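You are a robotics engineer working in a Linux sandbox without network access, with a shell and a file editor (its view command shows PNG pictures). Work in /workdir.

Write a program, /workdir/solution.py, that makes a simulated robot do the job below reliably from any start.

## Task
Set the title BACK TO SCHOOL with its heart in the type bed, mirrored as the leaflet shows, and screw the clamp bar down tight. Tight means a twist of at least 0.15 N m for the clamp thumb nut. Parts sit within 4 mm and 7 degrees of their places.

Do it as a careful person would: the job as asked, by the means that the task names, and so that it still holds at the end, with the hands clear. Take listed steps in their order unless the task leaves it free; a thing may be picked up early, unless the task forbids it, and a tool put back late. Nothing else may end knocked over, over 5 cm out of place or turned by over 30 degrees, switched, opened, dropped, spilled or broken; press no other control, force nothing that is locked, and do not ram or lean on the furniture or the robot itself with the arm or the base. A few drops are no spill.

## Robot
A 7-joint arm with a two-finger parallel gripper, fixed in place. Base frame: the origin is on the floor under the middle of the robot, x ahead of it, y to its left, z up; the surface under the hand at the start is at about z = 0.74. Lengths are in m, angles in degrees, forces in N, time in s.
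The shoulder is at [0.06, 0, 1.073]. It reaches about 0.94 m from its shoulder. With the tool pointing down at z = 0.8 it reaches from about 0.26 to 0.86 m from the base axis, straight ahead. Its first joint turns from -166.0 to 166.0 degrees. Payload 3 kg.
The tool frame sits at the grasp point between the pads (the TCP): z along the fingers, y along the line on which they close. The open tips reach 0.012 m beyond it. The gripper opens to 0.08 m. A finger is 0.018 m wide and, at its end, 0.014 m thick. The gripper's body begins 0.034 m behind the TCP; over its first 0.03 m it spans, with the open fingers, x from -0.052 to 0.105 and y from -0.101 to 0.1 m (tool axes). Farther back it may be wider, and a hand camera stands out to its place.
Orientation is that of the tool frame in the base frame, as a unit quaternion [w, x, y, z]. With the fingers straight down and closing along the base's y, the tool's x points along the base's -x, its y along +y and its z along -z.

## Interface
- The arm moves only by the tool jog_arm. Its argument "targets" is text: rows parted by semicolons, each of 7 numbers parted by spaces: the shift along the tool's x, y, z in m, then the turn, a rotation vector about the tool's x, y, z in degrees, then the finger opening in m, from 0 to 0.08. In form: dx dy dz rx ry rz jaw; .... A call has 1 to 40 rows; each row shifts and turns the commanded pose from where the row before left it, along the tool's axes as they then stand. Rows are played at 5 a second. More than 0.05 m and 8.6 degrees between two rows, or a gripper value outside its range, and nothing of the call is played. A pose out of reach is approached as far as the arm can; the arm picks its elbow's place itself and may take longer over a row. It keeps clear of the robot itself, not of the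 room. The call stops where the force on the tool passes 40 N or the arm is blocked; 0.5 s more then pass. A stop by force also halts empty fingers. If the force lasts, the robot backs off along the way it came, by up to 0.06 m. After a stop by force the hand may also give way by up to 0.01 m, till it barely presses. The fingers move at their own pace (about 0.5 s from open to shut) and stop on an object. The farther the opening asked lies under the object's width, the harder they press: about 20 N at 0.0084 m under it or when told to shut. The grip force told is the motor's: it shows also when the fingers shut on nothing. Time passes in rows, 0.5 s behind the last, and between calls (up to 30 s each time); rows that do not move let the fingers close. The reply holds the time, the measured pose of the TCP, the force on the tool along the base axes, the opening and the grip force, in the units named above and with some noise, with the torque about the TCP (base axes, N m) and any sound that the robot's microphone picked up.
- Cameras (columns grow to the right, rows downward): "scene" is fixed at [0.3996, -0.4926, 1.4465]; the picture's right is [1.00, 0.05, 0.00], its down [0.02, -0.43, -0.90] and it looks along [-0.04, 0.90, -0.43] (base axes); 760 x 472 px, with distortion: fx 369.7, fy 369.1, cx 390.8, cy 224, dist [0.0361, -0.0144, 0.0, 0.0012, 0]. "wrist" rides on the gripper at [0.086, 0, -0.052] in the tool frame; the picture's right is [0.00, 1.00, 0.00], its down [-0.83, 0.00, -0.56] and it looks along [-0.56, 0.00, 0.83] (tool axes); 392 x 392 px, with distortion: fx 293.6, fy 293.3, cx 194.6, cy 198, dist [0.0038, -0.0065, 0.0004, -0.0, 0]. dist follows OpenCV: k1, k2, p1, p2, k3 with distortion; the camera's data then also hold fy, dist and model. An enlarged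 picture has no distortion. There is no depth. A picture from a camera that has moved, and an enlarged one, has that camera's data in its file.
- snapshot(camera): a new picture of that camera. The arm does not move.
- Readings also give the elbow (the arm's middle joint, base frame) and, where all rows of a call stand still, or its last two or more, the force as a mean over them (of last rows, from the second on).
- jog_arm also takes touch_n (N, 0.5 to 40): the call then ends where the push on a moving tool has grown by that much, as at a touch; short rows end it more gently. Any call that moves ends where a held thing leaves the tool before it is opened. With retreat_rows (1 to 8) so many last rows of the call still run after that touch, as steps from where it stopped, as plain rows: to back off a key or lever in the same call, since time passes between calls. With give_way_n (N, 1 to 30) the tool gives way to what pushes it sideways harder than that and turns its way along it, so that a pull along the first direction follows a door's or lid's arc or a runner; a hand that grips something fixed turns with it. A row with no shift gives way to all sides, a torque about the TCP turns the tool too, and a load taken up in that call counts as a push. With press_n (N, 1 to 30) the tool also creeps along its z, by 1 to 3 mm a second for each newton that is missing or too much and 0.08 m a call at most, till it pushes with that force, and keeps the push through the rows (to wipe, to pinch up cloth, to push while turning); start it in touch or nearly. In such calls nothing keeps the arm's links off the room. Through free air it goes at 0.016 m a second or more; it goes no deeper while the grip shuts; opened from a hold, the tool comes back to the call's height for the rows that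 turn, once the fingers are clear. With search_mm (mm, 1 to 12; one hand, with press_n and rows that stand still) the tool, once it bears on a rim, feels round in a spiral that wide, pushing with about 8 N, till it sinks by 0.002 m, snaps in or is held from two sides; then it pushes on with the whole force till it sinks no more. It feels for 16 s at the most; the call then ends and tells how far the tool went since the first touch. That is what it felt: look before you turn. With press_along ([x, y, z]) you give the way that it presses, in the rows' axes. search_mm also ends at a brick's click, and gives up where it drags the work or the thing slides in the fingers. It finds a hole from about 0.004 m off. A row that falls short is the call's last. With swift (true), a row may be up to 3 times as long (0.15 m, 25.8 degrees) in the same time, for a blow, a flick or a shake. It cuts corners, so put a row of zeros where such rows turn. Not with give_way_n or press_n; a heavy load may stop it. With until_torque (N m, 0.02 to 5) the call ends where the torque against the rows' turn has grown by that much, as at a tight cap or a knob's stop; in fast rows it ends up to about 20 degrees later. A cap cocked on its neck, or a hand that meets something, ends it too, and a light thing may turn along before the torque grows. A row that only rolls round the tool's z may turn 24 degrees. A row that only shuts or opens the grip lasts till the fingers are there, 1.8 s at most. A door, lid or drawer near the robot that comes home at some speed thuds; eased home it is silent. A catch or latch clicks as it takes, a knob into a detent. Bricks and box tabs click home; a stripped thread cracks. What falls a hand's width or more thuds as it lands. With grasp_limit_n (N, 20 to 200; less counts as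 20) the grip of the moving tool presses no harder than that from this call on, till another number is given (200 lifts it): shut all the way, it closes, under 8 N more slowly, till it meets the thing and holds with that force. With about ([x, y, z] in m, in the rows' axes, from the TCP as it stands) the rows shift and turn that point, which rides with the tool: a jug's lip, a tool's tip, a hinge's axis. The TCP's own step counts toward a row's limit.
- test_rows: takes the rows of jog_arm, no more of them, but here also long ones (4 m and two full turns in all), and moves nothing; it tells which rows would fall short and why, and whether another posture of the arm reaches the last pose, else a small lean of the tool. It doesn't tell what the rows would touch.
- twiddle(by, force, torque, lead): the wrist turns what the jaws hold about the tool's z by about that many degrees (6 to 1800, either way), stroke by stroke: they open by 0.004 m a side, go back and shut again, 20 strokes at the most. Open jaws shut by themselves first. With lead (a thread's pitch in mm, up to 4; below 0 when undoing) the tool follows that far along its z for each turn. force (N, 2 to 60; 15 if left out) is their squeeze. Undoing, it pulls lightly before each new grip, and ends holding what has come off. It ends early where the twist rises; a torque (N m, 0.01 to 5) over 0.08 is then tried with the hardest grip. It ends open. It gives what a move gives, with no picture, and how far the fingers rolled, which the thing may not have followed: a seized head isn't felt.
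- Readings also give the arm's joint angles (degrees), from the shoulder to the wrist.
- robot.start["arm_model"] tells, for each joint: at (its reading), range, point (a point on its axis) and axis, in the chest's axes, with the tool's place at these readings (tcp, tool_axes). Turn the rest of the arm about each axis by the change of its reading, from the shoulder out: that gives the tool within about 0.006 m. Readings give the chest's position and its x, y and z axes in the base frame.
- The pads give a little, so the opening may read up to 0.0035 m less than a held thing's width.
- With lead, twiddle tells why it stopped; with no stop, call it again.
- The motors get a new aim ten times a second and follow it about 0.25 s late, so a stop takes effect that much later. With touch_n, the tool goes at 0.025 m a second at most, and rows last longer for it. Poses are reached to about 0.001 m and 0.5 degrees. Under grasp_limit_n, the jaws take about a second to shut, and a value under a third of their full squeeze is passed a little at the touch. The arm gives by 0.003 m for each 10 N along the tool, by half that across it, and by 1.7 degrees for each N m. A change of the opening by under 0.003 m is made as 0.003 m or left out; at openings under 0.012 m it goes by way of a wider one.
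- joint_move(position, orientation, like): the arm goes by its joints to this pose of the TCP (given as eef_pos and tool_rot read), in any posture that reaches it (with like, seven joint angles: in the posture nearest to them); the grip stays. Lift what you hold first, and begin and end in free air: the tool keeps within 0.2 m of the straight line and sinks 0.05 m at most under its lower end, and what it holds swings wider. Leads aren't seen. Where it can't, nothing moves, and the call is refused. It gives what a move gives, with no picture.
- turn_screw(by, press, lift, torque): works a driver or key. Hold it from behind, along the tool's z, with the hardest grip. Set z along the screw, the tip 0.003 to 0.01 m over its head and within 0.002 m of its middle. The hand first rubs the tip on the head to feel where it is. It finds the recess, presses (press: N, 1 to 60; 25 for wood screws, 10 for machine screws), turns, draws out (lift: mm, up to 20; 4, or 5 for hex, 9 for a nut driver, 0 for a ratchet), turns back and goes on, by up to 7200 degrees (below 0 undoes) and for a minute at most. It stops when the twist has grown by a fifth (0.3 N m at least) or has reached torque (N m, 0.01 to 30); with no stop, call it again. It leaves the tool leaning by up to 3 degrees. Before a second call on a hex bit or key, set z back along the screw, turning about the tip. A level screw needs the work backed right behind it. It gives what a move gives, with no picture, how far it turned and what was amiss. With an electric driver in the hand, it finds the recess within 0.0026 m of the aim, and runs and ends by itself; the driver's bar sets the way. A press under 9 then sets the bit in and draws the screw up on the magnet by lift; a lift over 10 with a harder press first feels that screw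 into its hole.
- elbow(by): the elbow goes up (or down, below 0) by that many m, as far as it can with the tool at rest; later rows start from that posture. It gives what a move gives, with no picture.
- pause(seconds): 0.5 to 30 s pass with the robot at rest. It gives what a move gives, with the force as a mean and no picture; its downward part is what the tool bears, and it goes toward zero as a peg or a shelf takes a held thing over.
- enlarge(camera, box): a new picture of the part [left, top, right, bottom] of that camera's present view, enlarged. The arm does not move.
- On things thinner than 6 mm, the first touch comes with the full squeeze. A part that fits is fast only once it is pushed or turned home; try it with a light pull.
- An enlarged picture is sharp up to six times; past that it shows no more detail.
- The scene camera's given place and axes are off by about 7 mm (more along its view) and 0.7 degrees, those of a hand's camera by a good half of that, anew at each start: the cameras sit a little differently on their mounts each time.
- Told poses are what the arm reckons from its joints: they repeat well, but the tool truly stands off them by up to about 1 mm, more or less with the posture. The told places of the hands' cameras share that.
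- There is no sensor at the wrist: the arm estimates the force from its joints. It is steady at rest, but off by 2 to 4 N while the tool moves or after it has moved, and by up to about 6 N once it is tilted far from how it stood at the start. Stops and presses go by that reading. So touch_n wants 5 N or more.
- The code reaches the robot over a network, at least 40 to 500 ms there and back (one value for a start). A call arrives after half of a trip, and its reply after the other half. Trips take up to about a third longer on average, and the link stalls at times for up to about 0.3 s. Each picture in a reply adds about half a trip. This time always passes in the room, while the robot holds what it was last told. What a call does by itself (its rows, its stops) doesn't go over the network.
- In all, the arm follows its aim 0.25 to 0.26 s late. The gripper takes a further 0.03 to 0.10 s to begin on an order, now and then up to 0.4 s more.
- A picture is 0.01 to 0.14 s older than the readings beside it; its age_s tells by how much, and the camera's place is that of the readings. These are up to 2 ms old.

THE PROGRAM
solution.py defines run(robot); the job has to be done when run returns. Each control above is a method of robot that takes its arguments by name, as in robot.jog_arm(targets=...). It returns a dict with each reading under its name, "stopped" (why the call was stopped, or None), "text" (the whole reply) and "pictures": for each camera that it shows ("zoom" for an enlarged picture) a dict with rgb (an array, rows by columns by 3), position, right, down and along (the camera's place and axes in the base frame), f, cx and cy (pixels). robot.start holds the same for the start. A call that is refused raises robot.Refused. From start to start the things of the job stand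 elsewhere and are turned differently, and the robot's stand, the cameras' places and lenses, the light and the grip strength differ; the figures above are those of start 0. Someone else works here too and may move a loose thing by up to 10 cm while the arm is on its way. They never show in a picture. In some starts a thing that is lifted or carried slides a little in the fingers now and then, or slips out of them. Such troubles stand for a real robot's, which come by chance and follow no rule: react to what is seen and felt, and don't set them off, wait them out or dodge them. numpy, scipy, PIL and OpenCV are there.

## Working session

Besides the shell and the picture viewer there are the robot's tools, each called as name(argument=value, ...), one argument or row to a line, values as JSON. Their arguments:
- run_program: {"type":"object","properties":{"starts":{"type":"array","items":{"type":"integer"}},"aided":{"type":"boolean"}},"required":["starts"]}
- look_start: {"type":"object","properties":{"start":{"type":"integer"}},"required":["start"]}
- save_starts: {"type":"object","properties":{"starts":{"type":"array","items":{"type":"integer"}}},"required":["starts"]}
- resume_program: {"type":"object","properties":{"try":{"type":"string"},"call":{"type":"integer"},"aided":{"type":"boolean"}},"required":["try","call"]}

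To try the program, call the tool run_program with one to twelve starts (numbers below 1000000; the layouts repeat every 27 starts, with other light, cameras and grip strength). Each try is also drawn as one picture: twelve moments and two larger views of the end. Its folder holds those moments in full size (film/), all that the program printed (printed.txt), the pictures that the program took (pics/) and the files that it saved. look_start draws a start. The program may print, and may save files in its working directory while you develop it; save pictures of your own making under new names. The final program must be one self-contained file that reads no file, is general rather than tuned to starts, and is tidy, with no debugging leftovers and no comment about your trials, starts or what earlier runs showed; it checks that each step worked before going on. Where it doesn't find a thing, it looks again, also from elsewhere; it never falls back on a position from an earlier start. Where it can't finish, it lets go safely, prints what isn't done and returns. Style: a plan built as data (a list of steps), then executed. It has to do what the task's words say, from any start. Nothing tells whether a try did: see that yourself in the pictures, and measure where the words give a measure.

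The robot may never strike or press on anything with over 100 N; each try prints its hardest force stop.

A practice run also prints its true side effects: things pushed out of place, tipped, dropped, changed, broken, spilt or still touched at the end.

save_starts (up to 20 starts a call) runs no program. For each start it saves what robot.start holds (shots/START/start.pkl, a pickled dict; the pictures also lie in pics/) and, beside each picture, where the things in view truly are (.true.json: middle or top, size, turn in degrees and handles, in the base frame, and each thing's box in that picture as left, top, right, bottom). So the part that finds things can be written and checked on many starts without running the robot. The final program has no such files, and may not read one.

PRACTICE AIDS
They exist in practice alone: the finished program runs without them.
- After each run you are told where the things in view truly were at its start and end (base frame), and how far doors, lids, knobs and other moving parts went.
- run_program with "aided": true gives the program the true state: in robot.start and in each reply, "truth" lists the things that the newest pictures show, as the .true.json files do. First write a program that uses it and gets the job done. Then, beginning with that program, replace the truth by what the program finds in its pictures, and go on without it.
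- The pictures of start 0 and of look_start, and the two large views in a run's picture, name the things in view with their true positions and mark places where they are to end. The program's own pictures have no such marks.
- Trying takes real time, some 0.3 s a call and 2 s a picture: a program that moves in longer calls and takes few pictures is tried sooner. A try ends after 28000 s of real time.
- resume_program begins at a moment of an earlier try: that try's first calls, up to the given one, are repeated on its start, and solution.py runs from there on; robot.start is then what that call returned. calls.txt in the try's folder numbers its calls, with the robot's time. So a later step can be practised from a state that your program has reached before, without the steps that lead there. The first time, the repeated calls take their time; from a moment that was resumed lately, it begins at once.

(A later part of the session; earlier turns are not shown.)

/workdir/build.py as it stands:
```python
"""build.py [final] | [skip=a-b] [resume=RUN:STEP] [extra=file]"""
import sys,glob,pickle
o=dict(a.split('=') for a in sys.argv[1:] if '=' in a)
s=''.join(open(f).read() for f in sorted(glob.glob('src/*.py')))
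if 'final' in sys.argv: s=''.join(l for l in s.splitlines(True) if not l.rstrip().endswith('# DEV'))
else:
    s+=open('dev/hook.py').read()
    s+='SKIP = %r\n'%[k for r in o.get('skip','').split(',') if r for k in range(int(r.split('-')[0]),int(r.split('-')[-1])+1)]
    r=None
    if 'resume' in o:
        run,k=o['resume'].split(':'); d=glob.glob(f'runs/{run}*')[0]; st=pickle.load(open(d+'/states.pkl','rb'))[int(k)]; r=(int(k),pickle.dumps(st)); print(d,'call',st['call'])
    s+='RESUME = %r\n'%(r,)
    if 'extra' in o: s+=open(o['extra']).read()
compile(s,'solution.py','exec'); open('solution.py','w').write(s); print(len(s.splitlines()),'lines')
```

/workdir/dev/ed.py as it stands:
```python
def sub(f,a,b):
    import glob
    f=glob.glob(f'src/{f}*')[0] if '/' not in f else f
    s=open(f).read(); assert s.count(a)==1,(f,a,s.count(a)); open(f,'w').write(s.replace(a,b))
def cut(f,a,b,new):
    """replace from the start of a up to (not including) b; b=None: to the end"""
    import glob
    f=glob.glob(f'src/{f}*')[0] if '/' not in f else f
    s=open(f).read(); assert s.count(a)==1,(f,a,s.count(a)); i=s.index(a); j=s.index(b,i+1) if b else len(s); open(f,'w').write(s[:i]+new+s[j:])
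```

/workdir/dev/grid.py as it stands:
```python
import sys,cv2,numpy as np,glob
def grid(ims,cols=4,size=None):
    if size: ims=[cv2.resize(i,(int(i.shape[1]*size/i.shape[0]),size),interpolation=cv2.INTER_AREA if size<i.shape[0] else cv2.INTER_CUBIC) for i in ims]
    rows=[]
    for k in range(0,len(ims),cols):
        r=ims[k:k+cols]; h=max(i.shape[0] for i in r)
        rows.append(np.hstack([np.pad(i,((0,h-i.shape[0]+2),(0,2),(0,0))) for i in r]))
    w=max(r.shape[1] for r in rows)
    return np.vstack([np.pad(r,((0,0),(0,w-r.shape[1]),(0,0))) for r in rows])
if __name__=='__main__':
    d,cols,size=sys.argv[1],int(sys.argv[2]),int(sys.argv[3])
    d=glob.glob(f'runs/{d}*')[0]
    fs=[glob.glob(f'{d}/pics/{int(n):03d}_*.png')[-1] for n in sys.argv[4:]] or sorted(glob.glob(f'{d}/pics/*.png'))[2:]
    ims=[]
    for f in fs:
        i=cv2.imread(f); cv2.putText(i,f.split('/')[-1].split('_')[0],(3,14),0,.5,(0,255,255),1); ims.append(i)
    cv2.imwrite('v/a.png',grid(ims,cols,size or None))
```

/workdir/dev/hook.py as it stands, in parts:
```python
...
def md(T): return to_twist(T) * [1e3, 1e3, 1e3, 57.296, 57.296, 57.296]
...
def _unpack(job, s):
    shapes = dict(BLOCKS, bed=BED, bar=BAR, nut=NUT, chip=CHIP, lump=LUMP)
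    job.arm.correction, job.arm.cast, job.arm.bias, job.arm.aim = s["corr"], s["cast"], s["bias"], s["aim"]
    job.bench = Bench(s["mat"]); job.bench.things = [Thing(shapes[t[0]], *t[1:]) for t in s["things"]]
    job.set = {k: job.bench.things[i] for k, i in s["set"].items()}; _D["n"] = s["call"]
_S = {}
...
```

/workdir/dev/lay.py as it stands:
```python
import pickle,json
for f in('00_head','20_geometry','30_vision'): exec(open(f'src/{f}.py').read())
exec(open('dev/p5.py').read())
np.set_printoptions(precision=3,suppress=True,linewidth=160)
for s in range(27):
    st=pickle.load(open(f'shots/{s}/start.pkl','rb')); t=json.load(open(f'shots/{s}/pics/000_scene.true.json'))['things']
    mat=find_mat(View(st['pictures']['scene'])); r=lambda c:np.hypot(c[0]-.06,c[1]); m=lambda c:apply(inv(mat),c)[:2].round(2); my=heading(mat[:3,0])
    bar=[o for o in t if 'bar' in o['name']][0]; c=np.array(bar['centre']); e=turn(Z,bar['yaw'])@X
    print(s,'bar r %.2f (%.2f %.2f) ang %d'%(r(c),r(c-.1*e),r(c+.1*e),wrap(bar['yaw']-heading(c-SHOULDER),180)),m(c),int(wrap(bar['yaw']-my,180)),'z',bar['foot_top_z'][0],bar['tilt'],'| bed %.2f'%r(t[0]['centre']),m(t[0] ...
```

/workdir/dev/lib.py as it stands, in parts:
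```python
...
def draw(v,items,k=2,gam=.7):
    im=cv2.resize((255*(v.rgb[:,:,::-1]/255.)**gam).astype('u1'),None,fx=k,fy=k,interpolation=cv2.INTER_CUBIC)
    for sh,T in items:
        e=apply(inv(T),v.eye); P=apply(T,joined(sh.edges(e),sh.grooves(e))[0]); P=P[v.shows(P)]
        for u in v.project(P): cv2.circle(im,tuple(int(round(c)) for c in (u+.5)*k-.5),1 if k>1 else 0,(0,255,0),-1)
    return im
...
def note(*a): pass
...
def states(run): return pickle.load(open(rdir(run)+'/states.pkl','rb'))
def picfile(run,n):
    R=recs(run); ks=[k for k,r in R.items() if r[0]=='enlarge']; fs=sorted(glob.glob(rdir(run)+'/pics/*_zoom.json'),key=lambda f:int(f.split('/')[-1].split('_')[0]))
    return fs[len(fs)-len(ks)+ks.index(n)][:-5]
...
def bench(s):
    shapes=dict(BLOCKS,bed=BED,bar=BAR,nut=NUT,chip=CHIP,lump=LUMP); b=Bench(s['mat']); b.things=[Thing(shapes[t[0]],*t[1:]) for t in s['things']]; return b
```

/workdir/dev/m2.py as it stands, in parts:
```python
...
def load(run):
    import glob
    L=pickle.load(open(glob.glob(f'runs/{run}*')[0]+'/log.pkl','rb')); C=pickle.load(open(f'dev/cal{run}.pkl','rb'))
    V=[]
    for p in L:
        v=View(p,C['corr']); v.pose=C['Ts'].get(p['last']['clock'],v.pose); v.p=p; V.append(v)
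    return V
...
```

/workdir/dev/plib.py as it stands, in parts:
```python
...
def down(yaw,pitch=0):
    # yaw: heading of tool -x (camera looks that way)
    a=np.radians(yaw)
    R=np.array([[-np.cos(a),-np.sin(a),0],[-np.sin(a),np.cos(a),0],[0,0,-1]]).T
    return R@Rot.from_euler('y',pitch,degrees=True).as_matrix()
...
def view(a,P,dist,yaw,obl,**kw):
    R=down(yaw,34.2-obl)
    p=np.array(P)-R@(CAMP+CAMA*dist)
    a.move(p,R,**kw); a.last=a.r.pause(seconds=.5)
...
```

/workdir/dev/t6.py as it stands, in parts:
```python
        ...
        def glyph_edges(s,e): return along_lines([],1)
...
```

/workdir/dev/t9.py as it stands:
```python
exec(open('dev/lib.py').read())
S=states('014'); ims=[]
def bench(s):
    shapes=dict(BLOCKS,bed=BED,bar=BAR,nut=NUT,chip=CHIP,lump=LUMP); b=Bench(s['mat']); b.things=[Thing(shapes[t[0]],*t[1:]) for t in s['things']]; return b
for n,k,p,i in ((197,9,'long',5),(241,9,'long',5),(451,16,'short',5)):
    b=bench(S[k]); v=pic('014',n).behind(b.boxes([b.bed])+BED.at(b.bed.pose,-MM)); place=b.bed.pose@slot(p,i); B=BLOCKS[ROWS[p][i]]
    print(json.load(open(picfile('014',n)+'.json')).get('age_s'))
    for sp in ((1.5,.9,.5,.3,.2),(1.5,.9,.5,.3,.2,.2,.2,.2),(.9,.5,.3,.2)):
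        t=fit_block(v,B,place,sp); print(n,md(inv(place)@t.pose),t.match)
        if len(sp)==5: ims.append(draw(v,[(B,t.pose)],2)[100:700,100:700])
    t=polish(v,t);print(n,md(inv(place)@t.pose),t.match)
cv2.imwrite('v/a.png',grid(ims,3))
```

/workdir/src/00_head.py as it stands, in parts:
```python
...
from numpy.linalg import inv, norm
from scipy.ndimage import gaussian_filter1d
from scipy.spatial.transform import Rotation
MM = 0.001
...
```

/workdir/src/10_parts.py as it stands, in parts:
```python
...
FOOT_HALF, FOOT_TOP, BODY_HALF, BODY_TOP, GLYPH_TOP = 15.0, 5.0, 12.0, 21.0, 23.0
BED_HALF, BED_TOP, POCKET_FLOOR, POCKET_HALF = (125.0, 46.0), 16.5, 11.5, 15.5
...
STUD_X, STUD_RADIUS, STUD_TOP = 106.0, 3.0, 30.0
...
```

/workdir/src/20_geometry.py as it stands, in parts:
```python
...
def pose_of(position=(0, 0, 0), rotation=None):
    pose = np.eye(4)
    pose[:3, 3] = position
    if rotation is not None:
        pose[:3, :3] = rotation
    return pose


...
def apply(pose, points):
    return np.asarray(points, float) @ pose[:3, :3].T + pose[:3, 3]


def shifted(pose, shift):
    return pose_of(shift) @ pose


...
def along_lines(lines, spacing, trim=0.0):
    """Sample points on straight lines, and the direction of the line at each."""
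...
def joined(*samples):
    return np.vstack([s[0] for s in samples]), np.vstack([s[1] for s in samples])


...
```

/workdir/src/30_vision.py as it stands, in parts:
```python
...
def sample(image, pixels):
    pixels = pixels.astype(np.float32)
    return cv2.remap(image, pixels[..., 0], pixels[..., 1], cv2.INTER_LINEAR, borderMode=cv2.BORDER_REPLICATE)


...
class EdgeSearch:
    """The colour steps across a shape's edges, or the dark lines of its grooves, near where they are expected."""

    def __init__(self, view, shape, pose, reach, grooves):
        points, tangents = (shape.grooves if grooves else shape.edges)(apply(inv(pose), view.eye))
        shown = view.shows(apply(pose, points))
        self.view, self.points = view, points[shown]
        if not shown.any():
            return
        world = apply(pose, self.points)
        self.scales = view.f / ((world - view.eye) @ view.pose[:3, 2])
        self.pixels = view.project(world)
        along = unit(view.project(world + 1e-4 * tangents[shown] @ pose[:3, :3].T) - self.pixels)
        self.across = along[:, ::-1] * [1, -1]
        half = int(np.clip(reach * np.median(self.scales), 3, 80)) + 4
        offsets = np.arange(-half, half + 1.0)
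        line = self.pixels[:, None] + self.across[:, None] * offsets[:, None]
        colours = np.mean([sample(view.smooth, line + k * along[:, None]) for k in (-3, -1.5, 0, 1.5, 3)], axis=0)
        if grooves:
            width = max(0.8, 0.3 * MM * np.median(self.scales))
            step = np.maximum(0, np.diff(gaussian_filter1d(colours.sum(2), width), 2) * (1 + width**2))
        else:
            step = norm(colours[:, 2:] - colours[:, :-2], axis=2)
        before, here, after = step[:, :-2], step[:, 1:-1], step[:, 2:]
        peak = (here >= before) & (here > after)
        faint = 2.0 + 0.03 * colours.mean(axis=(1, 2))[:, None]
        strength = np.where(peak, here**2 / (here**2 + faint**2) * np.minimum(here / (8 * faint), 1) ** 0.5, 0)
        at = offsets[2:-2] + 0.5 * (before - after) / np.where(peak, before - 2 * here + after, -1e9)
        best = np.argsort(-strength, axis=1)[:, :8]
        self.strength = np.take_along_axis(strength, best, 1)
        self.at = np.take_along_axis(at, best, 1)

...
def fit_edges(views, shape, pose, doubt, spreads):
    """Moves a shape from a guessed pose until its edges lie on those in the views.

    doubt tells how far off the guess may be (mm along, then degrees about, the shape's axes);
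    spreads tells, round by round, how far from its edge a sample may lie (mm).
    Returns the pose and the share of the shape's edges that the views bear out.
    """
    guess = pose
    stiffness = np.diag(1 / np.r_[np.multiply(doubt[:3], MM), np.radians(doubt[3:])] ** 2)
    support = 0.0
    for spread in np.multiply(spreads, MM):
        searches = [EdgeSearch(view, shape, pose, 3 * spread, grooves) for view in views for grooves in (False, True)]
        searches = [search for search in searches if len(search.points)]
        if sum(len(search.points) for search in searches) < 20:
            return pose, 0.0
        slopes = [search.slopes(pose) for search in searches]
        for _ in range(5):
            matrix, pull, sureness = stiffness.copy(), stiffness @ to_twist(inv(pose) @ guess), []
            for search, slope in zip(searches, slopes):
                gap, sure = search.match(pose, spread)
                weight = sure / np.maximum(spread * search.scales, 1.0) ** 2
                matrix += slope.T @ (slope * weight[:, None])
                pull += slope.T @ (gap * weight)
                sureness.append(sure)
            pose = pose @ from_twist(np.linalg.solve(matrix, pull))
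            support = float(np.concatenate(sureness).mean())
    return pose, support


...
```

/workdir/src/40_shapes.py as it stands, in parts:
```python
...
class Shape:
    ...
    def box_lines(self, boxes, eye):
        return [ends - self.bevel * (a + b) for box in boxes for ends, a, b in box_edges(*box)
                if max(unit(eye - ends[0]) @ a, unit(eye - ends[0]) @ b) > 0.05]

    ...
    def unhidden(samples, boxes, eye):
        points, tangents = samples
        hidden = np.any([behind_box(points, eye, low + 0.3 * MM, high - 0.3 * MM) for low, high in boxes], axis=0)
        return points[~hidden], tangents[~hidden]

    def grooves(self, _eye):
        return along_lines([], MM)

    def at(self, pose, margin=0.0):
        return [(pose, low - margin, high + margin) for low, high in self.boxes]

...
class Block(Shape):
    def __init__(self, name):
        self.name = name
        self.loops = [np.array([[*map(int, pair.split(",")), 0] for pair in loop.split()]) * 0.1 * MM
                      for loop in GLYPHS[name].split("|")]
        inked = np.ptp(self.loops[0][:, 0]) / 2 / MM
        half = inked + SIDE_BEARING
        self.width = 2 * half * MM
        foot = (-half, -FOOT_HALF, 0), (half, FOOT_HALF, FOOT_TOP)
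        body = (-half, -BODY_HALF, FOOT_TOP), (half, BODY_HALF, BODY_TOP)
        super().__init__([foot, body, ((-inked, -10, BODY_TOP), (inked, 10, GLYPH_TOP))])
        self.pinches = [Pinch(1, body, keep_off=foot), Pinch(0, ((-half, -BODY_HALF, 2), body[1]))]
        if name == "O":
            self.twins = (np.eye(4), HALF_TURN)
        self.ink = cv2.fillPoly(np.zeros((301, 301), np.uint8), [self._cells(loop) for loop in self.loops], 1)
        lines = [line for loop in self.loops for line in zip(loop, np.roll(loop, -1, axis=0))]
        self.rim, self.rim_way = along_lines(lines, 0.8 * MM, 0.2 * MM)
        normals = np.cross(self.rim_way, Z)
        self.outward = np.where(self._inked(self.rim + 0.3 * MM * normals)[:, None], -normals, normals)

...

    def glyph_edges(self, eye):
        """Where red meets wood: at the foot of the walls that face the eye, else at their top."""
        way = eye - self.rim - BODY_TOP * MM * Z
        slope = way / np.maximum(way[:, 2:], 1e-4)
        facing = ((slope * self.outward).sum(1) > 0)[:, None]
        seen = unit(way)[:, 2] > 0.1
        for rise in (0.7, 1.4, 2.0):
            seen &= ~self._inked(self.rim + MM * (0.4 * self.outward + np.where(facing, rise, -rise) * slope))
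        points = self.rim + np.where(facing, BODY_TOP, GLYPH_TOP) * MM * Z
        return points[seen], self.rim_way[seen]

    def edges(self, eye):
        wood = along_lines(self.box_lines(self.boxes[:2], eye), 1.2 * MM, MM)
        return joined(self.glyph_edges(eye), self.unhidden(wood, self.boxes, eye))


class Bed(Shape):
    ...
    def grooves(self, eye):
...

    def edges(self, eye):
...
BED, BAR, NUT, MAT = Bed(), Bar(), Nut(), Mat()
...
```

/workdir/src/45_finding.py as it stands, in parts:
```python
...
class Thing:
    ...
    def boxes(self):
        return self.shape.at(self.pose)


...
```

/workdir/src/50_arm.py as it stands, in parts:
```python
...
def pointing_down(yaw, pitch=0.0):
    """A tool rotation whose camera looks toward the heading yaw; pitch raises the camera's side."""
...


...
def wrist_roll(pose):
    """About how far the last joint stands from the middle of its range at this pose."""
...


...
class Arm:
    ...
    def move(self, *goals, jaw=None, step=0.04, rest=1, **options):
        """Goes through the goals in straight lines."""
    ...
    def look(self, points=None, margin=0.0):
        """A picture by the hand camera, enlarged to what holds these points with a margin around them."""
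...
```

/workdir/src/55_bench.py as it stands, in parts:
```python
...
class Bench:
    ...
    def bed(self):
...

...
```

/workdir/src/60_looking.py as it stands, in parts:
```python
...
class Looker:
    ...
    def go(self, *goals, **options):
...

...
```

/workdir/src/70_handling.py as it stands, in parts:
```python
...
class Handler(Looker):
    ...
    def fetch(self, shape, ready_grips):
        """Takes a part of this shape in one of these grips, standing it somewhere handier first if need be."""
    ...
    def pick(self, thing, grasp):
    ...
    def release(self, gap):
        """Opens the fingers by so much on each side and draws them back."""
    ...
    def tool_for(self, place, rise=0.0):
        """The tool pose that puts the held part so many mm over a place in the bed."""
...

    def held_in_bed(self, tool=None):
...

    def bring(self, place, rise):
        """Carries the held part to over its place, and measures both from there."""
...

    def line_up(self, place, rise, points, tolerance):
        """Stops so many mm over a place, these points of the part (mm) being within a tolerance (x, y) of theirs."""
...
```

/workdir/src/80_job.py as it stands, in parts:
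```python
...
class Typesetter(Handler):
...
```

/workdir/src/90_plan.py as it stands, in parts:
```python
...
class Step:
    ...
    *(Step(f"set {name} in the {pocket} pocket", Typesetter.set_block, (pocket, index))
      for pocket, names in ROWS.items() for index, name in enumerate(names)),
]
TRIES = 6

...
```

View /workdir/v/a.png

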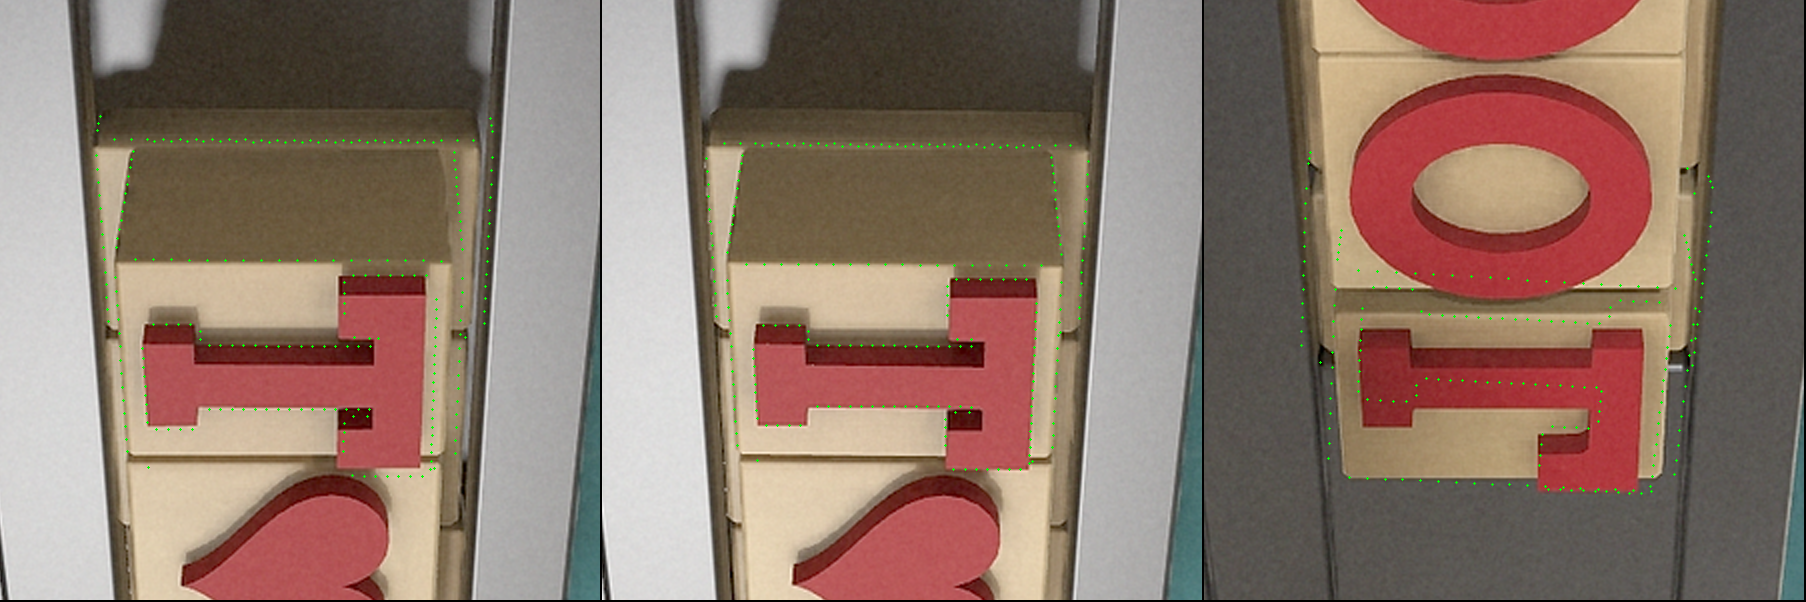

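```bash
cd /workdir && cat dev/t3.py && python3 dev/t3.py 2>&1 | tail -70 | cut -c1-110 > /tmp/t3_before.txt; python3 - <<'E'
exec(open('dev/ed.py').read())
sub('00','import gaussian_filter1d','import gaussian_filter1d, maximum_filter1d')
sub('30','''    """The colour steps across a shape's edges, or the dark lines of its grooves, near where they are expected."""

    def __init__(self, view, shape, pose, reach, grooves):
        points, tangents = (shape.grooves if grooves else shape.edges)(apply(inv(pose), view.eye))
''','''    """What a view shows near one kind of a shape's lines: colour steps, dark grooves or the borders of red."""

    KINDS = ("edges", "grooves", "borders")

    def __init__(self, view, shape, pose, reach, kind):
        points, tangents = getattr(shape, kind)(apply(inv(pose), view.eye))
''')
sub('30','''        if grooves:
''','''        if kind == "grooves":
''')
sub('30','''        peak = (here >= before) & (here > after)
''','''        peak = (here >= before) & (here > after) & (here > 0.2 * maximum_filter1d(here, 11))
        if kind == "borders":
            redness = sample(view.redness, line)
            inside, outside = redness[:, 4:], redness[:, :-4]
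            peak &= (inside > 0.45) & (outside < 0.6) & (inside > outside + 0.15)
''')
sub('30','''        searches = [EdgeSearch(view, shape, pose, 3 * spread, grooves) for view in views for grooves in (False, True)]''','''        searches = [EdgeSearch(view, shape, pose, 3 * spread, kind) for view in views for kind in EdgeSearch.KINDS]''')
sub('40','''    def at(self, pose, margin=0.0):''','''    def borders(self, _eye):
        return along_lines([], MM)

    def at(self, pose, margin=0.0):''')
sub('40','''        self.rim, self.rim_way = along_lines(lines, 0.8 * MM, 0.2 * MM)
        normals = np.cross(self.rim_way, Z)
''','''        self.rim, tangents = along_lines(lines, 0.8 * MM, 0.2 * MM)
        normals = np.cross(tangents, Z)
''')
sub('40','def glyph_edges(self, eye):','def borders(self, eye):')
sub('40','''        return points[seen], self.rim_way[seen]
''','''        return points[seen], np.cross(Z, self.outward[seen])
''')
sub('40','''        wood = along_lines(self.box_lines(self.boxes[:2], eye), 1.2 * MM, MM)
        return joined(self.glyph_edges(eye), self.unhidden(wood, self.boxes, eye))
''','''        return self.unhidden(along_lines(self.box_lines(self.boxes[:2], eye), 1.2 * MM, MM), self.boxes, eye)
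''')
sub('dev/lib.py','joined(sh.edges(e),sh.grooves(e))','joined(sh.edges(e),sh.grooves(e),sh.borders(e))')
E
python3 dev/t9.py;  python3 dev/t3.py 2>&1 | tail -70 | cut -c1-110 > /tmp/t3_after.txt; paste <(cut -c1-75 /tmp/t3_before.txt) <(cut -c1-75 /tmp/t3_after.txt) | head -40
```

```text
exec(open('dev/lib.py').read())
def corr_of(L):
    op=[]
    for p in L:
        if p['tag']=='fing' and p['f']>400 and p['last']['opening']>.075:
            v=View(p); v.pose=CAMERA_MOUNT; op.append(v)
    T,s=best_fit(op[:2],Fingers(.08),[pose_of(np.array(s)*MM) for s in itertools.product((-7.5,-2.5,2.5,7.5),repeat=3)],[4,4,4,.4,.4,.4],[2,1.2,.7,.4,.2,.1])
    print(md(T),s); return inv(CAMERA_MOUNT)@inv(T)@CAMERA_MOUNT
ims=[];ims2=[]
for run in ('009_start21','009_start22','009_start24'):
    L=loadlog(run); C=corr_of(L); things,mat=pickle.load(open(f'runs/{run}/things.pkl','rb')); mat[2,3]=.74
    def mk(p):
        v=View(p,C); v.screens=[(v.tool,*b) for b in finger_boxes(p['last']['opening'])]; return v
    W=[mk(p) for p in L if p['tag']=='wide']
    m2,s=fit_edges(W,MAT,mat,[20,20,.5,.1,.1,3],[12,6,3,1.5]); print('mat',md(inv(mat)@m2),s); skip=[]; it=[]
    for sh in (BED,BAR):
        t=time.time(); F=[fit_steel(W,sh,g,(4,2.5,1.5,1),(-4,0,4),(np.eye(4),HALF_TURN)) for g in steel_places(W,sh,m2,skip)]
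        tr=[o for o in things if sh.name in o['name']][0]
        print(sh.name,tr['centre'],tr['yaw'],tr['tilt'],['%s %.1f %.1f %.2f'%(f.middle*1000,heading(f.pose[:3,0]),angle_between(f.pose[:3,2],Z),f.match) for f in F[:2]],round(time.time()-t,1)); skip+=F[0].boxes if F else []; it+=[(sh,f.pose) for f in F[:1]]
    for p in L:
        if p['tag']=='bed':
            v=mk(p); F=[fit_steel([v],BED,it[0][1]@w,(1.5,.8,.4,.25),(-2,0,2)) for w in (np.eye(4),HALF_TURN)]; print('  bed',md(inv(it[0][1])@F[0].pose),[f.match for f in F]); ims2.append(draw(v,[(BED,F[0].pose)],1))
        if p['tag'] in('far','near'):
            v=mk(p); o=p['thing']; t=time.time(); b=recognise_block(v,np.r_[np.array(o['centre'][:2])+.003,.746],BLOCKS.values())
            print(p['tag'],o['name'][:8],o['yaw'],o['tilt'],'->',b.shape.name,round(heading(b.pose[:3,0])),round(angle_between(b.pose[:3,2],Z)),(b.middle-o['centre'])*1000,'%.2f'%b.match,b.legible,'%.1fs'%(time.time()-t)); ims.append(draw(v,[(b.shape,b.pose)],2)[150:-150,150:-150])
cv2.imwrite('v/a.png',grid(ims,7,240)); cv2.imwrite('v/b.png',grid(ims2,4))
0.043
197 [ 0.86  0.39 -0.5   0.29 -1.61  0.76] 0.9177903008351231
197 [ 0.91  0.39 -0.47  0.32 -1.77  0.63] 0.9176324579580188
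197 [ 0.9   0.36 -0.55  0.22 -1.59  0.68] 0.9186479831730763
197 [ 0.9   0.36 -0.55  0.22 -1.59  0.68] 0.9186479831730763
0.014
241 [ 0.54  0.73 -0.27  0.17 -1.26  0.31] 0.9142100200615114
241 [ 0.87  0.73 -0.32  0.16 -1.95  0.19] 0.9138552175342709
241 [ 0.54  0.74 -0.27  0.18 -1.26  0.32] 0.9142010793867779
241 [ 0.54  0.74 -0.27  0.18 -1.26  0.32] 0.9142010793867779
0.023
451 [-2.23 -0.06  0.55  0.09  0.31  0.04] 0.9378045340954084
451 [-2.24 -0.06  0.52  0.08  0.3   0.02] 0.937913606029446
451 [-2.22 -0.06  0.56  0.1   0.3   0.03] 0.9377314688029257
451 [-2.22 -0.06  0.56  0.1   0.3   0.03] 0.9377314688029257
[ 2.96  7.27 -5.95  0.11 -0.36 -0.14] 0.882885021007289	[ 2.96  7.27 -5.96  0.12 -0.33 -0.14] 0.8822243206815266
mat [-3.5  -1.53 -1.05 -0.26 -0.01 -0.02] 0.8359891468741983	mat [-3.53 -1.39 -0.92 -0.23 -0.   -0.02] 0.8306193909488366
bed [0.341, 0.43, 0.759] -39.0 5 ['[339.53 429.11 759.76] -39.0 3.5 0.86', 	bed [0.341, 0.43, 0.759] -39.0 5 ['[339.63 429.27 759.69] -39.0 3.5 0.86', 
bar [0.624, 0.407, 0.752] 134.0 0 ['[622.97 404.81 750.74] 133.7 0.3 0.85',	bar [0.624, 0.407, 0.752] 134.0 0 ['[623.09 405.   750.73] -46.3 0.4 0.85',
far heart ty 171.0 12 -> heart 173 10 [-3.47 -1.83  2.22] 0.84 True 0.6s	far heart ty 171.0 12 -> heart 173 10 [-3.37 -1.71  2.32] 0.84 True 0.8s
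far letter o -78.0 0 -> O 102 0 [-1.24 -2.12  0.29] 0.90 True 0.7s	far letter o -78.0 0 -> O 102 0 [-1.14 -1.95  0.28] 0.89 True 0.9s
far letter l 141.0 0 -> L 140 1 [-0.79 -1.5  -2.19] 0.89 True 0.7s	far letter l 141.0 0 -> L 140 1 [-0.71 -1.38 -2.02] 0.89 True 0.9s
far letter k 117.0 0 -> K 117 2 [-2.63 -1.89  1.33] 0.85 True 0.7s	far letter k 117.0 0 -> K 117 2 [-2.6  -1.68  1.5 ] 0.84 True 0.9s
far letter o -63.0 0 -> O 117 0 [-2.35 -1.07  2.87] 0.88 True 0.7s	far letter o -63.0 0 -> O 117 0 [-2.2  -0.96  2.78] 0.87 True 1.1s
  bed [ 0.65  1.59 -0.91  1.88 -0.09 -0.21] [0.8444981654016683, 0.74517906	  bed [ 0.66  1.5  -0.84  1.91 -0.09 -0.21] [0.8443477167320136, 0.74526370
  bed [ 0.13  1.81 -1.67  1.07  0.06 -0.24] [0.8626351463117996, 0.75650141	  bed [ 0.23  1.64 -1.55  1.08  0.03 -0.24] [0.8614963185729674, 0.75550206
[ 1.37  0.84 -4.78 -0.39 -0.04 -0.16] 0.8719859422405678	[ 1.38  0.83 -4.78 -0.4  -0.05 -0.18] 0.8718733667331363
mat [ 3.64  5.51 -0.45 -0.23  0.03 -0.36] 0.8819052212463754	mat [ 3.74  5.47 -0.46 -0.23  0.03 -0.36] 0.88176007362603
bed [0.625, -0.1, 0.761] -90.0 0 ['[625.49 -98.59 761.59] -89.9 0.6 0.74', 	bed [0.625, -0.1, 0.761] -90.0 0 ['[625.47 -98.68 761.57] -89.9 0.6 0.74', 
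bar [0.753, -0.106, 0.752] -82.0 0 ['[ 754.75 -104.28  749.05] -81.7 2.7 0.	bar [0.753, -0.106, 0.752] -82.0 0 ['[ 754.73 -104.36  749.02] 98.3 2.8 0.8
far letter a 123.0 0 -> A 123 1 [-0.22  0.02  2.12] 0.88 True 0.7s	far letter a 123.0 0 -> A 123 1 [-0.24 -0.07  2.15] 0.88 True 0.8s
far letter t -153.0 0 -> T -153 3 [-0.63  0.23  3.33] 0.84 True 0.7s	far letter t -153.0 0 -> T -153 3 [-0.62  0.19  3.2 ] 0.83 True 0.8s
far letter s 3.0 0 -> S 3 0 [-0.78  0.63  1.38] 0.89 True 0.7s	far letter s 3.0 0 -> S 3 0 [-0.79  0.54  1.36] 0.89 True 0.8s
far letter c -117.0 0 -> C -117 1 [ 1.12  1.36 -0.78] 0.88 True 0.6s	far letter c -117.0 0 -> C -117 1 [ 1.07  1.28 -0.77] 0.88 True 0.8s
far letter h -170.0 90 -> K -90 90 [0.76 0.41 0.4 ] 0.82 False 5.0s	far letter h -170.0 90 -> K -88 90 [0.69 0.38 0.51] 0.81 False 5.6s
  bed [ 1.05  0.6  -0.82  0.96  0.26  0.26] [0.7725607081977197, 0.70134144	  bed [ 0.99  0.61 -0.8   0.95  0.24  0.24] [0.7722994613876186, 0.70090208
  bed [ 1.25  0.69 -0.9   0.27 -0.12  0.23] [0.8569563391302943, 0.75477473	  bed [ 1.09  0.68 -0.83  0.24 -0.12  0.2 ] [0.8547767283874892, 0.75396483
near letter h -170.0 90 -> H -17 89 [ 1.32 -0.31 -0.69] 0.85 True 5.3s	near letter h -170.0 90 -> H -16 89 [ 1.33 -0.33 -0.75] 0.83 True 5.5s
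[-0.22  0.05  6.59 -0.1  -0.44 -0.01] 0.8803324549088177	[-0.22  0.05  6.59 -0.1  -0.45 -0.01] 0.8801786696295498
mat [-15.49  -0.81  -1.34   0.22   0.07   0.72] 0.8564256571379241	mat [-15.51  -0.81  -1.36   0.22   0.07   0.72] 0.848229557614721
bed [0.663, 0.263, 0.761] 75.0 0 ['[663.47 264.33 761.14] 75.0 0.5 0.71', '	bed [0.663, 0.263, 0.761] 75.0 0 ['[663.45 264.34 761.08] 75.0 0.7 0.71', '
bar [0.855, 0.32, 0.752] 87.0 0 ['[855.24 322.23 752.38] -92.5 3.1 0.82', '	bar [0.855, 0.32, 0.752] 87.0 0 ['[855.18 322.27 752.4 ] -92.4 3.0 0.82', '
far letter k -108.0 13 -> K -108 14 [-0.52  0.71  0.93] 0.83 True 0.9s	far letter k -108.0 13 -> K -108 14 [-0.4   0.76  0.78] 0.82 True 1.1s
far letter o -47.0 12 -> O -47 12 [-0.11  1.18  1.26] 0.82 True 0.9s	far letter o -47.0 12 -> O -47 12 [0.16 1.17 0.98] 0.81 True 1.0s
far letter c -149.0 22 -> C -149 22 [-1.43  0.82  1.35] 0.83 True 1.0s	far letter c -149.0 22 -> C -149 22 [-1.47  0.82  1.37] 0.83 True 1.2s
far letter c 21.0 0 -> C 21 0 [ 0.37  1.72 -0.27] 0.88 True 0.7s	far letter c 21.0 0 -> C 21 0 [ 0.34  1.74 -0.23] 0.88 True 0.8s
far letter t -52.0 17 -> T -52 16 [1.03 1.44 0.73] 0.86 True 0.7s	far letter t -52.0 17 -> T -52 16 [1.03 1.45 0.74] 0.85 True 0.8s
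far heart ty 95.0 90 -> heart 116 92 [ 1.04 -0.06 -2.91] 0.84 False 4.8s	far heart ty 95.0 90 -> heart 116 92 [ 1.04 -0.05 -2.93] 0.84 False 5.3s
far letter o -168.0 0 -> O 12 1 [-1.51  0.33  3.36] 0.90 True 0.7s	far letter o -168.0 0 -> O 12 1 [-1.52  0.33  3.36] 0.90 True 0.8s
  bed [-2.08  0.22 -0.86  0.71  0.21  0.18] [0.785411060053283, 0.688845652	  bed [-2.11  0.24 -0.8   0.82  0.27  0.18] [0.7853223343124747, 0.68864294
  bed [-2.81 -0.42 -0.22 -0.1   0.17  0.3 ] [0.7759869210032418, 0.68180513	  bed [-2.84 -0.41 -0.16  0.01  0.23  0.3 ] [0.776782228659321, 0.681703290
near heart ty 95.0 90 -> T 111 93 [-0.56 -0.07  2.34] 0.78 False 5.9s	near heart ty 95.0 90 -> T 152 92 [-5.17  0.66  8.69] 0.77 False 6.1s
near letter t -52.0 17 -> T -52 16 [0.17 0.03 0.95] 0.86 True 0.8s	near letter t -52.0 17 -> T -51 16 [0.19 0.04 0.91] 0.86 True 0.8s
near letter c -149.0 22 -> C -148 22 [-0.41 -0.52  0.49] 0.86 True 1.2s	near letter c -149.0 22 -> C -148 22 [-0.42 -0.54  0.5 ] 0.86 True 1.3s
```

```bash
cd /workdir
python3 dev/lay.py | head -30; cat >> src/80_job.py <<'E'

    def lay_bar(self):
        """Brings the bar down between the rows until the studs are in its holes, and lets it slide home."""
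        self.fetch(BAR, [(0, pose_of(np.multiply((28, 0, 18.5), MM), pointing_down(180)))])
        place = min((pose_of(BED_TOP * MM * Z) @ twin for twin in BAR.twins),
                    key=lambda pose: abs(wrist_roll(self.tool_for(pose))))
        note(self.robot.pause(seconds=1)["text"])  # DEV
        self.bring(shifted(place, 24 * MM * Y), 28)
        self.go(self.tool_for(place, 28))
        self.line_up(place, 20, [(-STUD_X, 0, 0), (STUD_X, 0, 0)], (0.3, 0.3))
        self.arm.look()  # DEV
        self.arm.look(apply(self.bench.bed.pose @ place, [.106, 0, .02]), .012)  # DEV
        rise = POCKET_FLOOR + GLYPH_TOP + 0.5 + 11.5 - self.grip[2, 3] / MM - BED_TOP
        self.arm.move(self.tool_for(place, rise), step=1.2 * MM, touch_n=6, free=False)
        note("lower", rise, md(inv(place) @ self.held_in_bed()), self.arm.reading["stopped"], self.arm.reading["ft_force"])  # DEV
        self.arm.look(apply(self.bench.bed.pose @ place, [.106, 0, .015]), .012)  # DEV
        bar = self.release(3 * MM)
        self.arm.look()  # DEV
        bar.pose, bar.placed = self.bench.bed.pose @ place, True
E
python3 - <<'E'
exec(open('dev/ed.py').read())
sub('90','''enumerate(names)),
''','''enumerate(names)),
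    Step("lay the clamp bar on", Typesetter.lay_bar),
''')
E
python3 build.py resume=014:16
```

```text
0 bar r 0.85 (0.86 0.85) ang -87 [0.07 0.06] 1 z 0.746 0 | bed 0.70 [ 0.02 -0.1 ] -173 | nut ['0.79/0'] | far/side ['b 0.87 a87 t0 y0.07']
1 bar r 0.73 (0.75 0.73) ang 82 [0.01 0.02] 0 z 0.753 0 | bed 0.64 [ 0.01 -0.07] 0 | nut ['0.77/0'] | far/side ['b 0.85 a8 t0 y0.09', 't 0.64 a-52 t90 y-0.15']
2 bar r 0.61 (0.63 0.61) ang 85 [-0.01 -0.01] 0 z 0.753 0 | bed 0.52 [-0.01 -0.11] 0 | nut ['0.68/0'] | far/side []
3 bar r 0.77 (0.76 0.79) ang -82 [-0.01  0.05] 11 z 0.746 0 | bed 0.54 [-0.01 -0.18] 91 | nut ['0.84/0'] | far/side ['s 0.84 a-22 t0 y0.12']
4 bar r 0.68 (0.68 0.70) ang -85 [ 0.01 -0.  ] 0 z 0.753 0 | bed 0.49 [ 0.02 -0.19] 46 | nut ['0.75/0'] | far/side []
5 bar r 0.68 (0.70 0.68) ang 83 [-0.02  0.04] 0 z 0.753 0 | bed 0.48 [-0.03 -0.17] -90 | nut ['0.63/0'] | far/side ['b 0.84 a-78 t0 y0.15', 't 0.69 a-76 t90 y-0.03']
6 bar r 0.61 (0.61 0.63) ang -85 [ 0.02 -0.  ] 0 z 0.753 0 | bed 0.46 [ 0.05 -0.16] 109 | nut ['0.67/0'] | far/side []
7 bar r 0.73 (0.74 0.73) ang 86 [-0.   -0.01] 0 z 0.753 0 | bed 0.63 [-0.  -0.1] 0 | nut ['0.80/0'] | far/side ['s 0.84 a54 t0 y0.10', 'h 0.77 a-37 t90 y-0.05', 'l 0.85 a89 t0 y0.10']
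8 bar r 0.73 (0.73 0.74) ang -89 [-0.03 -0.  ] 0 z 0.753 0 | bed 0.63 [-0.03 -0.1 ] 0 | nut ['0.84/0'] | far/side []
9 bar r 0.82 (0.82 0.84) ang -85 [0.05 0.1 ] 0 z 0.746 0 | bed 0.65 [ 0.06 -0.07] 8 | nut ['0.76/0'] | far/side ['c 0.84 a-8 t0 y0.09', 'l 0.83 a-15 t0 y0.10']
10 bar r 0.68 (0.68 0.69) ang -89 [-0.    0.01] 0 z 0.753 0 | bed 0.54 [ 0.09 -0.13] 127 | nut ['0.77/0'] | far/side []
11 bar r 0.85 (0.89 0.81) ang -66 [0.14 0.13] 13 z 0.746 0 | bed 0.65 [ 0.03 -0.06] 2 | nut ['0.75/0'] | far/side []
12 bar r 0.62 (0.61 0.64) ang -80 [-0.    0.01] 0 z 0.753 0 | bed 0.45 [-0.02 -0.15] 88 | nut ['0.62/0'] | far/side []
13 bar r 0.68 (0.68 0.70) ang -85 [ 0.02 -0.02] 1 z 0.753 0 | bed 0.59 [ 0.02 -0.12] 1 | nut ['0.77/0'] | far/side []
14 bar r 0.78 (0.78 0.79) ang 88 [0.17 0.11] -7 z 0.746 0 | bed 0.59 [-0.   -0.08] 0 | nut ['0.79/0'] | far/side []
15 bar r 0.78 (0.79 0.78) ang 86 [0.   0.02] 0 z 0.753 0 | bed 0.60 [ 0.07 -0.16] 91 | nut ['0.76/0'] | far/side ['b 0.85 a56 t0 y0.08', 's 0.83 a85 t0 y0.06', 'o 0.86 a-2 t0 y0.01']
16 bar r 0.68 (0.68 0.69) ang -89 [-0.03  0.01] -1 z 0.753 0 | bed 0.51 [-0.01 -0.15] -55 | nut ['0.78/0'] | far/side []
17 bar r 0.63 (0.68 0.60) ang -68 [0.03 0.01] 14 z 0.746 2 | bed 0.52 [-0.  -0.1] 0 | nut ['0.71/0'] | far/side ['a 0.74 a-40 t90 y-0.03']
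18 bar r 0.84 (0.90 0.79) ang 57 [-0.17  0.05] -14 z 0.746 0 | bed 0.58 [ 0.05 -0.17] -49 | nut ['0.84/0'] | far/side []
19 bar r 0.74 (0.74 0.75) ang 88 [0.1  0.09] -5 z 0.746 0 | bed 0.57 [-0.02 -0.08] 0 | nut ['0.67/0'] | far/side []
20 bar r 0.68 (0.69 0.68) ang 86 [0.01 0.01] 0 z 0.753 0 | bed 0.58 [ 0.01 -0.09] 0 | nut ['0.83/0'] | far/side ['c 0.50 a29 t90 y-0.18']
21 bar r 0.70 (0.72 0.69) ang -81 [0.2  0.02] -1 z 0.746 0 | bed 0.51 [-0.02 -0.16] 5 | nut ['0.69/0'] | far/side []
22 bar r 0.70 (0.68 0.74) ang -73 [0.01 0.05] 7 z 0.746 0 | bed 0.57 [ 0.01 -0.08] 0 | nut ['0.67/0'] | far/side ['h 0.54 a39 t90 y-0.18']
23 bar r 0.69 (0.71 0.69) ang -86 [-0.16  0.09] 4 z 0.746 0 | bed 0.54 [ 0.01 -0.09] 0 | nut ['0.59/0'] | far/side []
24 bar r 0.86 (0.82 0.90) ang 65 [-0.08  0.09] -2 z 0.746 0 | bed 0.66 [-0.03 -0.1 ] 165 | nut ['0.79/0'] | far/side ['y 0.58 a-69 t90 y-0.14', 'l 0.85 a61 t0 y0.05']
25 bar r 0.66 (0.63 0.69) ang -72 [0.   0.01] 0 z 0.753 0 | bed 0.57 [ 0.   -0.08] 0 | nut ['0.70/0'] | far/side []
26 bar r 0.81 (0.81 0.82) ang -87 [0.14 0.07] -2 z 0.746 0 | bed 0.64 [-0.02 -0.1 ] 0 | nut ['0.77/0'] | far/side ['k 0.58 a-2 t90 y-0.19', 'l 0.87 a-69 t0 y0.10']
runs/014_start2 call 416
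1673 lines
```

resume_program(
  try="runs/014_start2",
  call=416,
  aided=true,
)

```text
start 2: the program ran to its end; ended at 667 s after 47 calls; force stops 0; side effects: none; picture: runs/015_start2/film.png
truly, at the start (base frame, m): steel type bed middle [0.575, 0.05, 0.761], turned -90.0 degrees; letter b type block middle [0.74, -0.054, 0.758], turned 58.0 degrees; letter a type block middle [0.492, -0.155, 0.756], turned -120.0 degrees; letter c type block middle [0.719, -0.178, 0.758], turned -98.0 degrees; letter k type block middle [0.489, 0.133, 0.755], turned 113.0 degrees; heart type block middle [0.668, -0.303, 0.758], turned 163.0 degrees; letter t type block middle [0.511, -0.344, 0.755], turned -24.0 degrees; letter o type block middle [0.435, 0.386, 0.752], turned 164.0 degrees; letter s type block middle [0.652, -0.173, 0.758], turned -94.0 degrees; letter c type block middle [0.377, 0.228, 0.752], turned -48.0 degrees; letter h type block middle [0.67, -0.254, 0.758], turned -97.0 degrees; letter o type block middle [0.491, 0.179, 0.755], turned 138.0 degrees; letter o type block middle [0.624, -0.232, 0.758], turned 127.0 degrees; letter l type block middle [0.707, 0.27, 0.758], turned 117.0 degrees; black clamp bar middle [0.67, 0.05, 0.759], turned -90.0 degrees; clamp thumb nut middle [0.728, 0.143, 0.751], turned -115.0 degrees
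truly, at the end (base frame, m): steel type bed middle [0.575, 0.05, 0.761], turned -90.0 degrees; letter b type block middle [0.597, -0.01, 0.769], turned -90.0 degrees; letter a type block middle [0.597, 0.009, 0.769], turned -90.0 degrees; letter c type block middle [0.554, 0.019, 0.769], turned -90.0 degrees; letter k type block middle [0.597, 0.046, 0.769], turned -90.0 degrees; heart type block middle [0.597, 0.067, 0.769], turned -90.0 degrees; letter t type block middle [0.597, 0.087, 0.769], turned -90.0 degrees; letter o type block middle [0.554, 0.058, 0.769], turned 90.0 degrees; letter s type block middle [0.554, 0.003, 0.769], turned -90.0 degrees; letter c type block middle [0.597, 0.028, 0.769], turned -90.0 degrees; letter h type block middle [0.554, 0.038, 0.769], turned -90.0 degrees; letter o type block middle [0.554, 0.077, 0.769], turned 90.0 degrees; letter o type block middle [0.596, 0.106, 0.769], turned -90.0 degrees; letter l type block middle [0.554, 0.095, 0.769], turned -90.0 degrees; black clamp bar middle [0.576, 0.051, 0.769], turned -90.0 degrees; clamp thumb nut middle [0.728, 0.143, 0.751], turned -115.0 degrees
The title is set and clamped.
```

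```bash
cd /workdir && cut -c1-220 runs/015_start2/notes.txt; ls runs/015_start2/pics | tail -22 | tr '\n' ' '; tail -3 runs/015_start2/calls.txt; cat > dev/g.py <<'E'
"""g.py RUN cols size calls... -> v/a.png"""
exec(open('dev/lib.py').read())
run=sys.argv[1]; ims=[]
for n in map(int,sys.argv[4:]):
    im=cv2.resize((255*(cv2.imread(picfile(run,n)+'.png')/255.)**.75).astype('u1'),(int(sys.argv[3]),)*2,interpolation=cv2.INTER_CUBIC); cv2.putText(im,str(n),(4,16),0,.55,(0,255,255),1); ims.append(im)
cv2.imwrite('v/a.png',grid(ims,int(sys.argv[2])))
E
```

```text
#416 ===== 16 set L in the short pocket robot 0s real 514s
#417 grasp True [-2.8  0.  20. ] [ 0.01  0.01 -1.  ] 0.036 0.6192
#420 examine L@[707.2 272.3 758.7] yaw 116.8 tilt 0.5 m 0.88 [-0.49 -1.4   1.38  0.4   1.02  0.23]
#421 grasp True [-2.8  0.  20. ] [-0.01  0.   -1.  ] 0.036 0.6216
#424 shut 0.0233 0.024 24.7 [-0.22 -0.61 -1.03 -0.07  0.09  0.14]
#428 bed [-0.   -0.29 -0.67  0.   -0.   -0.02] 0.833
#429 in hand [-0.46 -0.   -0.53 -0.08  0.34  0.22] 0.8065 0.0233
#430 settle 0 [ 0.33  0.51  0.5  -0.11 -0.02 -0.27] 2.625
#431 settle 1 [-0.07  0.21 -0.1  -0.11 -0.02 -0.27] 1.256
#432 settle 2 [ 0.03  0.21  0.1  -0.11 -0.02 -0.27] 1.257
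#433 settle 3 [ 0.13  0.11 -0.2  -0.11 -0.02  0.3 ] 0.9406
#434 insert [ 0.47  0.21  0.8   0.06  0.02 -0.3 ] None [0.4, 0.1, -0.1]
#438 placed [-0.96  0.13  1.57 -0.37  0.24  0.33] 0.9396
#438 ===== 17 lay the clamp bar on robot 638s real 547s
#439 grasp True [28.   0.  18.5] [ 0.04  0.05 -1.  ] 0.028 0.543
#441 examine bar@[670.7  51.1 760.2] yaw 90.3 tilt 0.5 m 0.82 [-0.27  0.09  5.35 -2.74 -1.92  1.03]
#442 grasp True [28.   0.  18.5] [ 0.01  0.   -1.  ] 0.028 0.5324
#445 shut 0.0153 0.016 25.1 [ 0.11 -0.18  0.08  0.08  0.08  0.12]
#447 clock: 651.3
eef_pos: [0.6706, 0.0226, 0.8078]
tool_rot: [0.004, 0.708, -0.706, 0.002]
ft_force: [-1.5, 0.6, -4.4]
mean force: [-1.48, 0.6, -4.34]
ft_torque: [-0.45, -0.11, -0.27]
opening: 0.0153
grip_force: 24.9
joint angles: [-16.9, 35.6, 19.1, 112.3, -20.1, 35.5, -74.6]
elbow: [0.305, -0.0461, 1.2851]
chest position: [-0.0001, -0.0, 1.073]
chest axes: [[1.0, 0.0, 0.0], [0.0, 1.0, 0.0], [0.0, 0.0, 1.0]]
#450 bed [-0.5  -0.38  1.08  0.05 -0.07 -0.18] 0.844
#451 in hand [ 0.08  0.18 -3.42  0.6  -1.71  0.08] 0.8415 0.0153
#453 settle 0 [-0.29 -0.71  0.06  0.04  0.18  0.09] 3.113
#454 settle 1 [0.01 0.09 0.16 0.04 0.18 0.09] 0.6789
#457 lower 9 [ 0.1  -0.26  9.49  0.04  0.15 -0.09] None [-1.4, 0.7, -0.5]
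#462 ===== 18 None robot 666s real 582s
#462 PRINT The title is set and clamped.
468_zoom.json 468_zoom.png 476_zoom.json 476_zoom.png 477_zoom.json 477_zoom.png 486_zoom.json 486_zoom.png 490_zoom.json 490_zoom.png 499_zoom.json 499_zoom.png 500_zoom.json 500_zoom.png 504_zoom.json 504_zoom.png 505_zoom.json 505_zoom.png 507_zoom.json 507_zoom.png 511_zoom.json 511_zoom.png 461 665.5 s jog_arm
462 666.8 s jog_arm
463 666.9 s enlarge
```

```bash
cd /workdir && sed -i 's/_D\["n"\] = s\["call"\]/_D["n"] = s["call"] + 1/' dev/hook.py && python3 - <<'E'
import pickle
f='runs/015_start2/states.pkl'; S=pickle.load(open(f,'rb'))
for s in S.values(): s['call']+=1
pickle.dump(S,open(f,'wb'))
E
python3 dev/g.py 015 3 480 441 450 455 456 458 462
```

```text
(no output)
```

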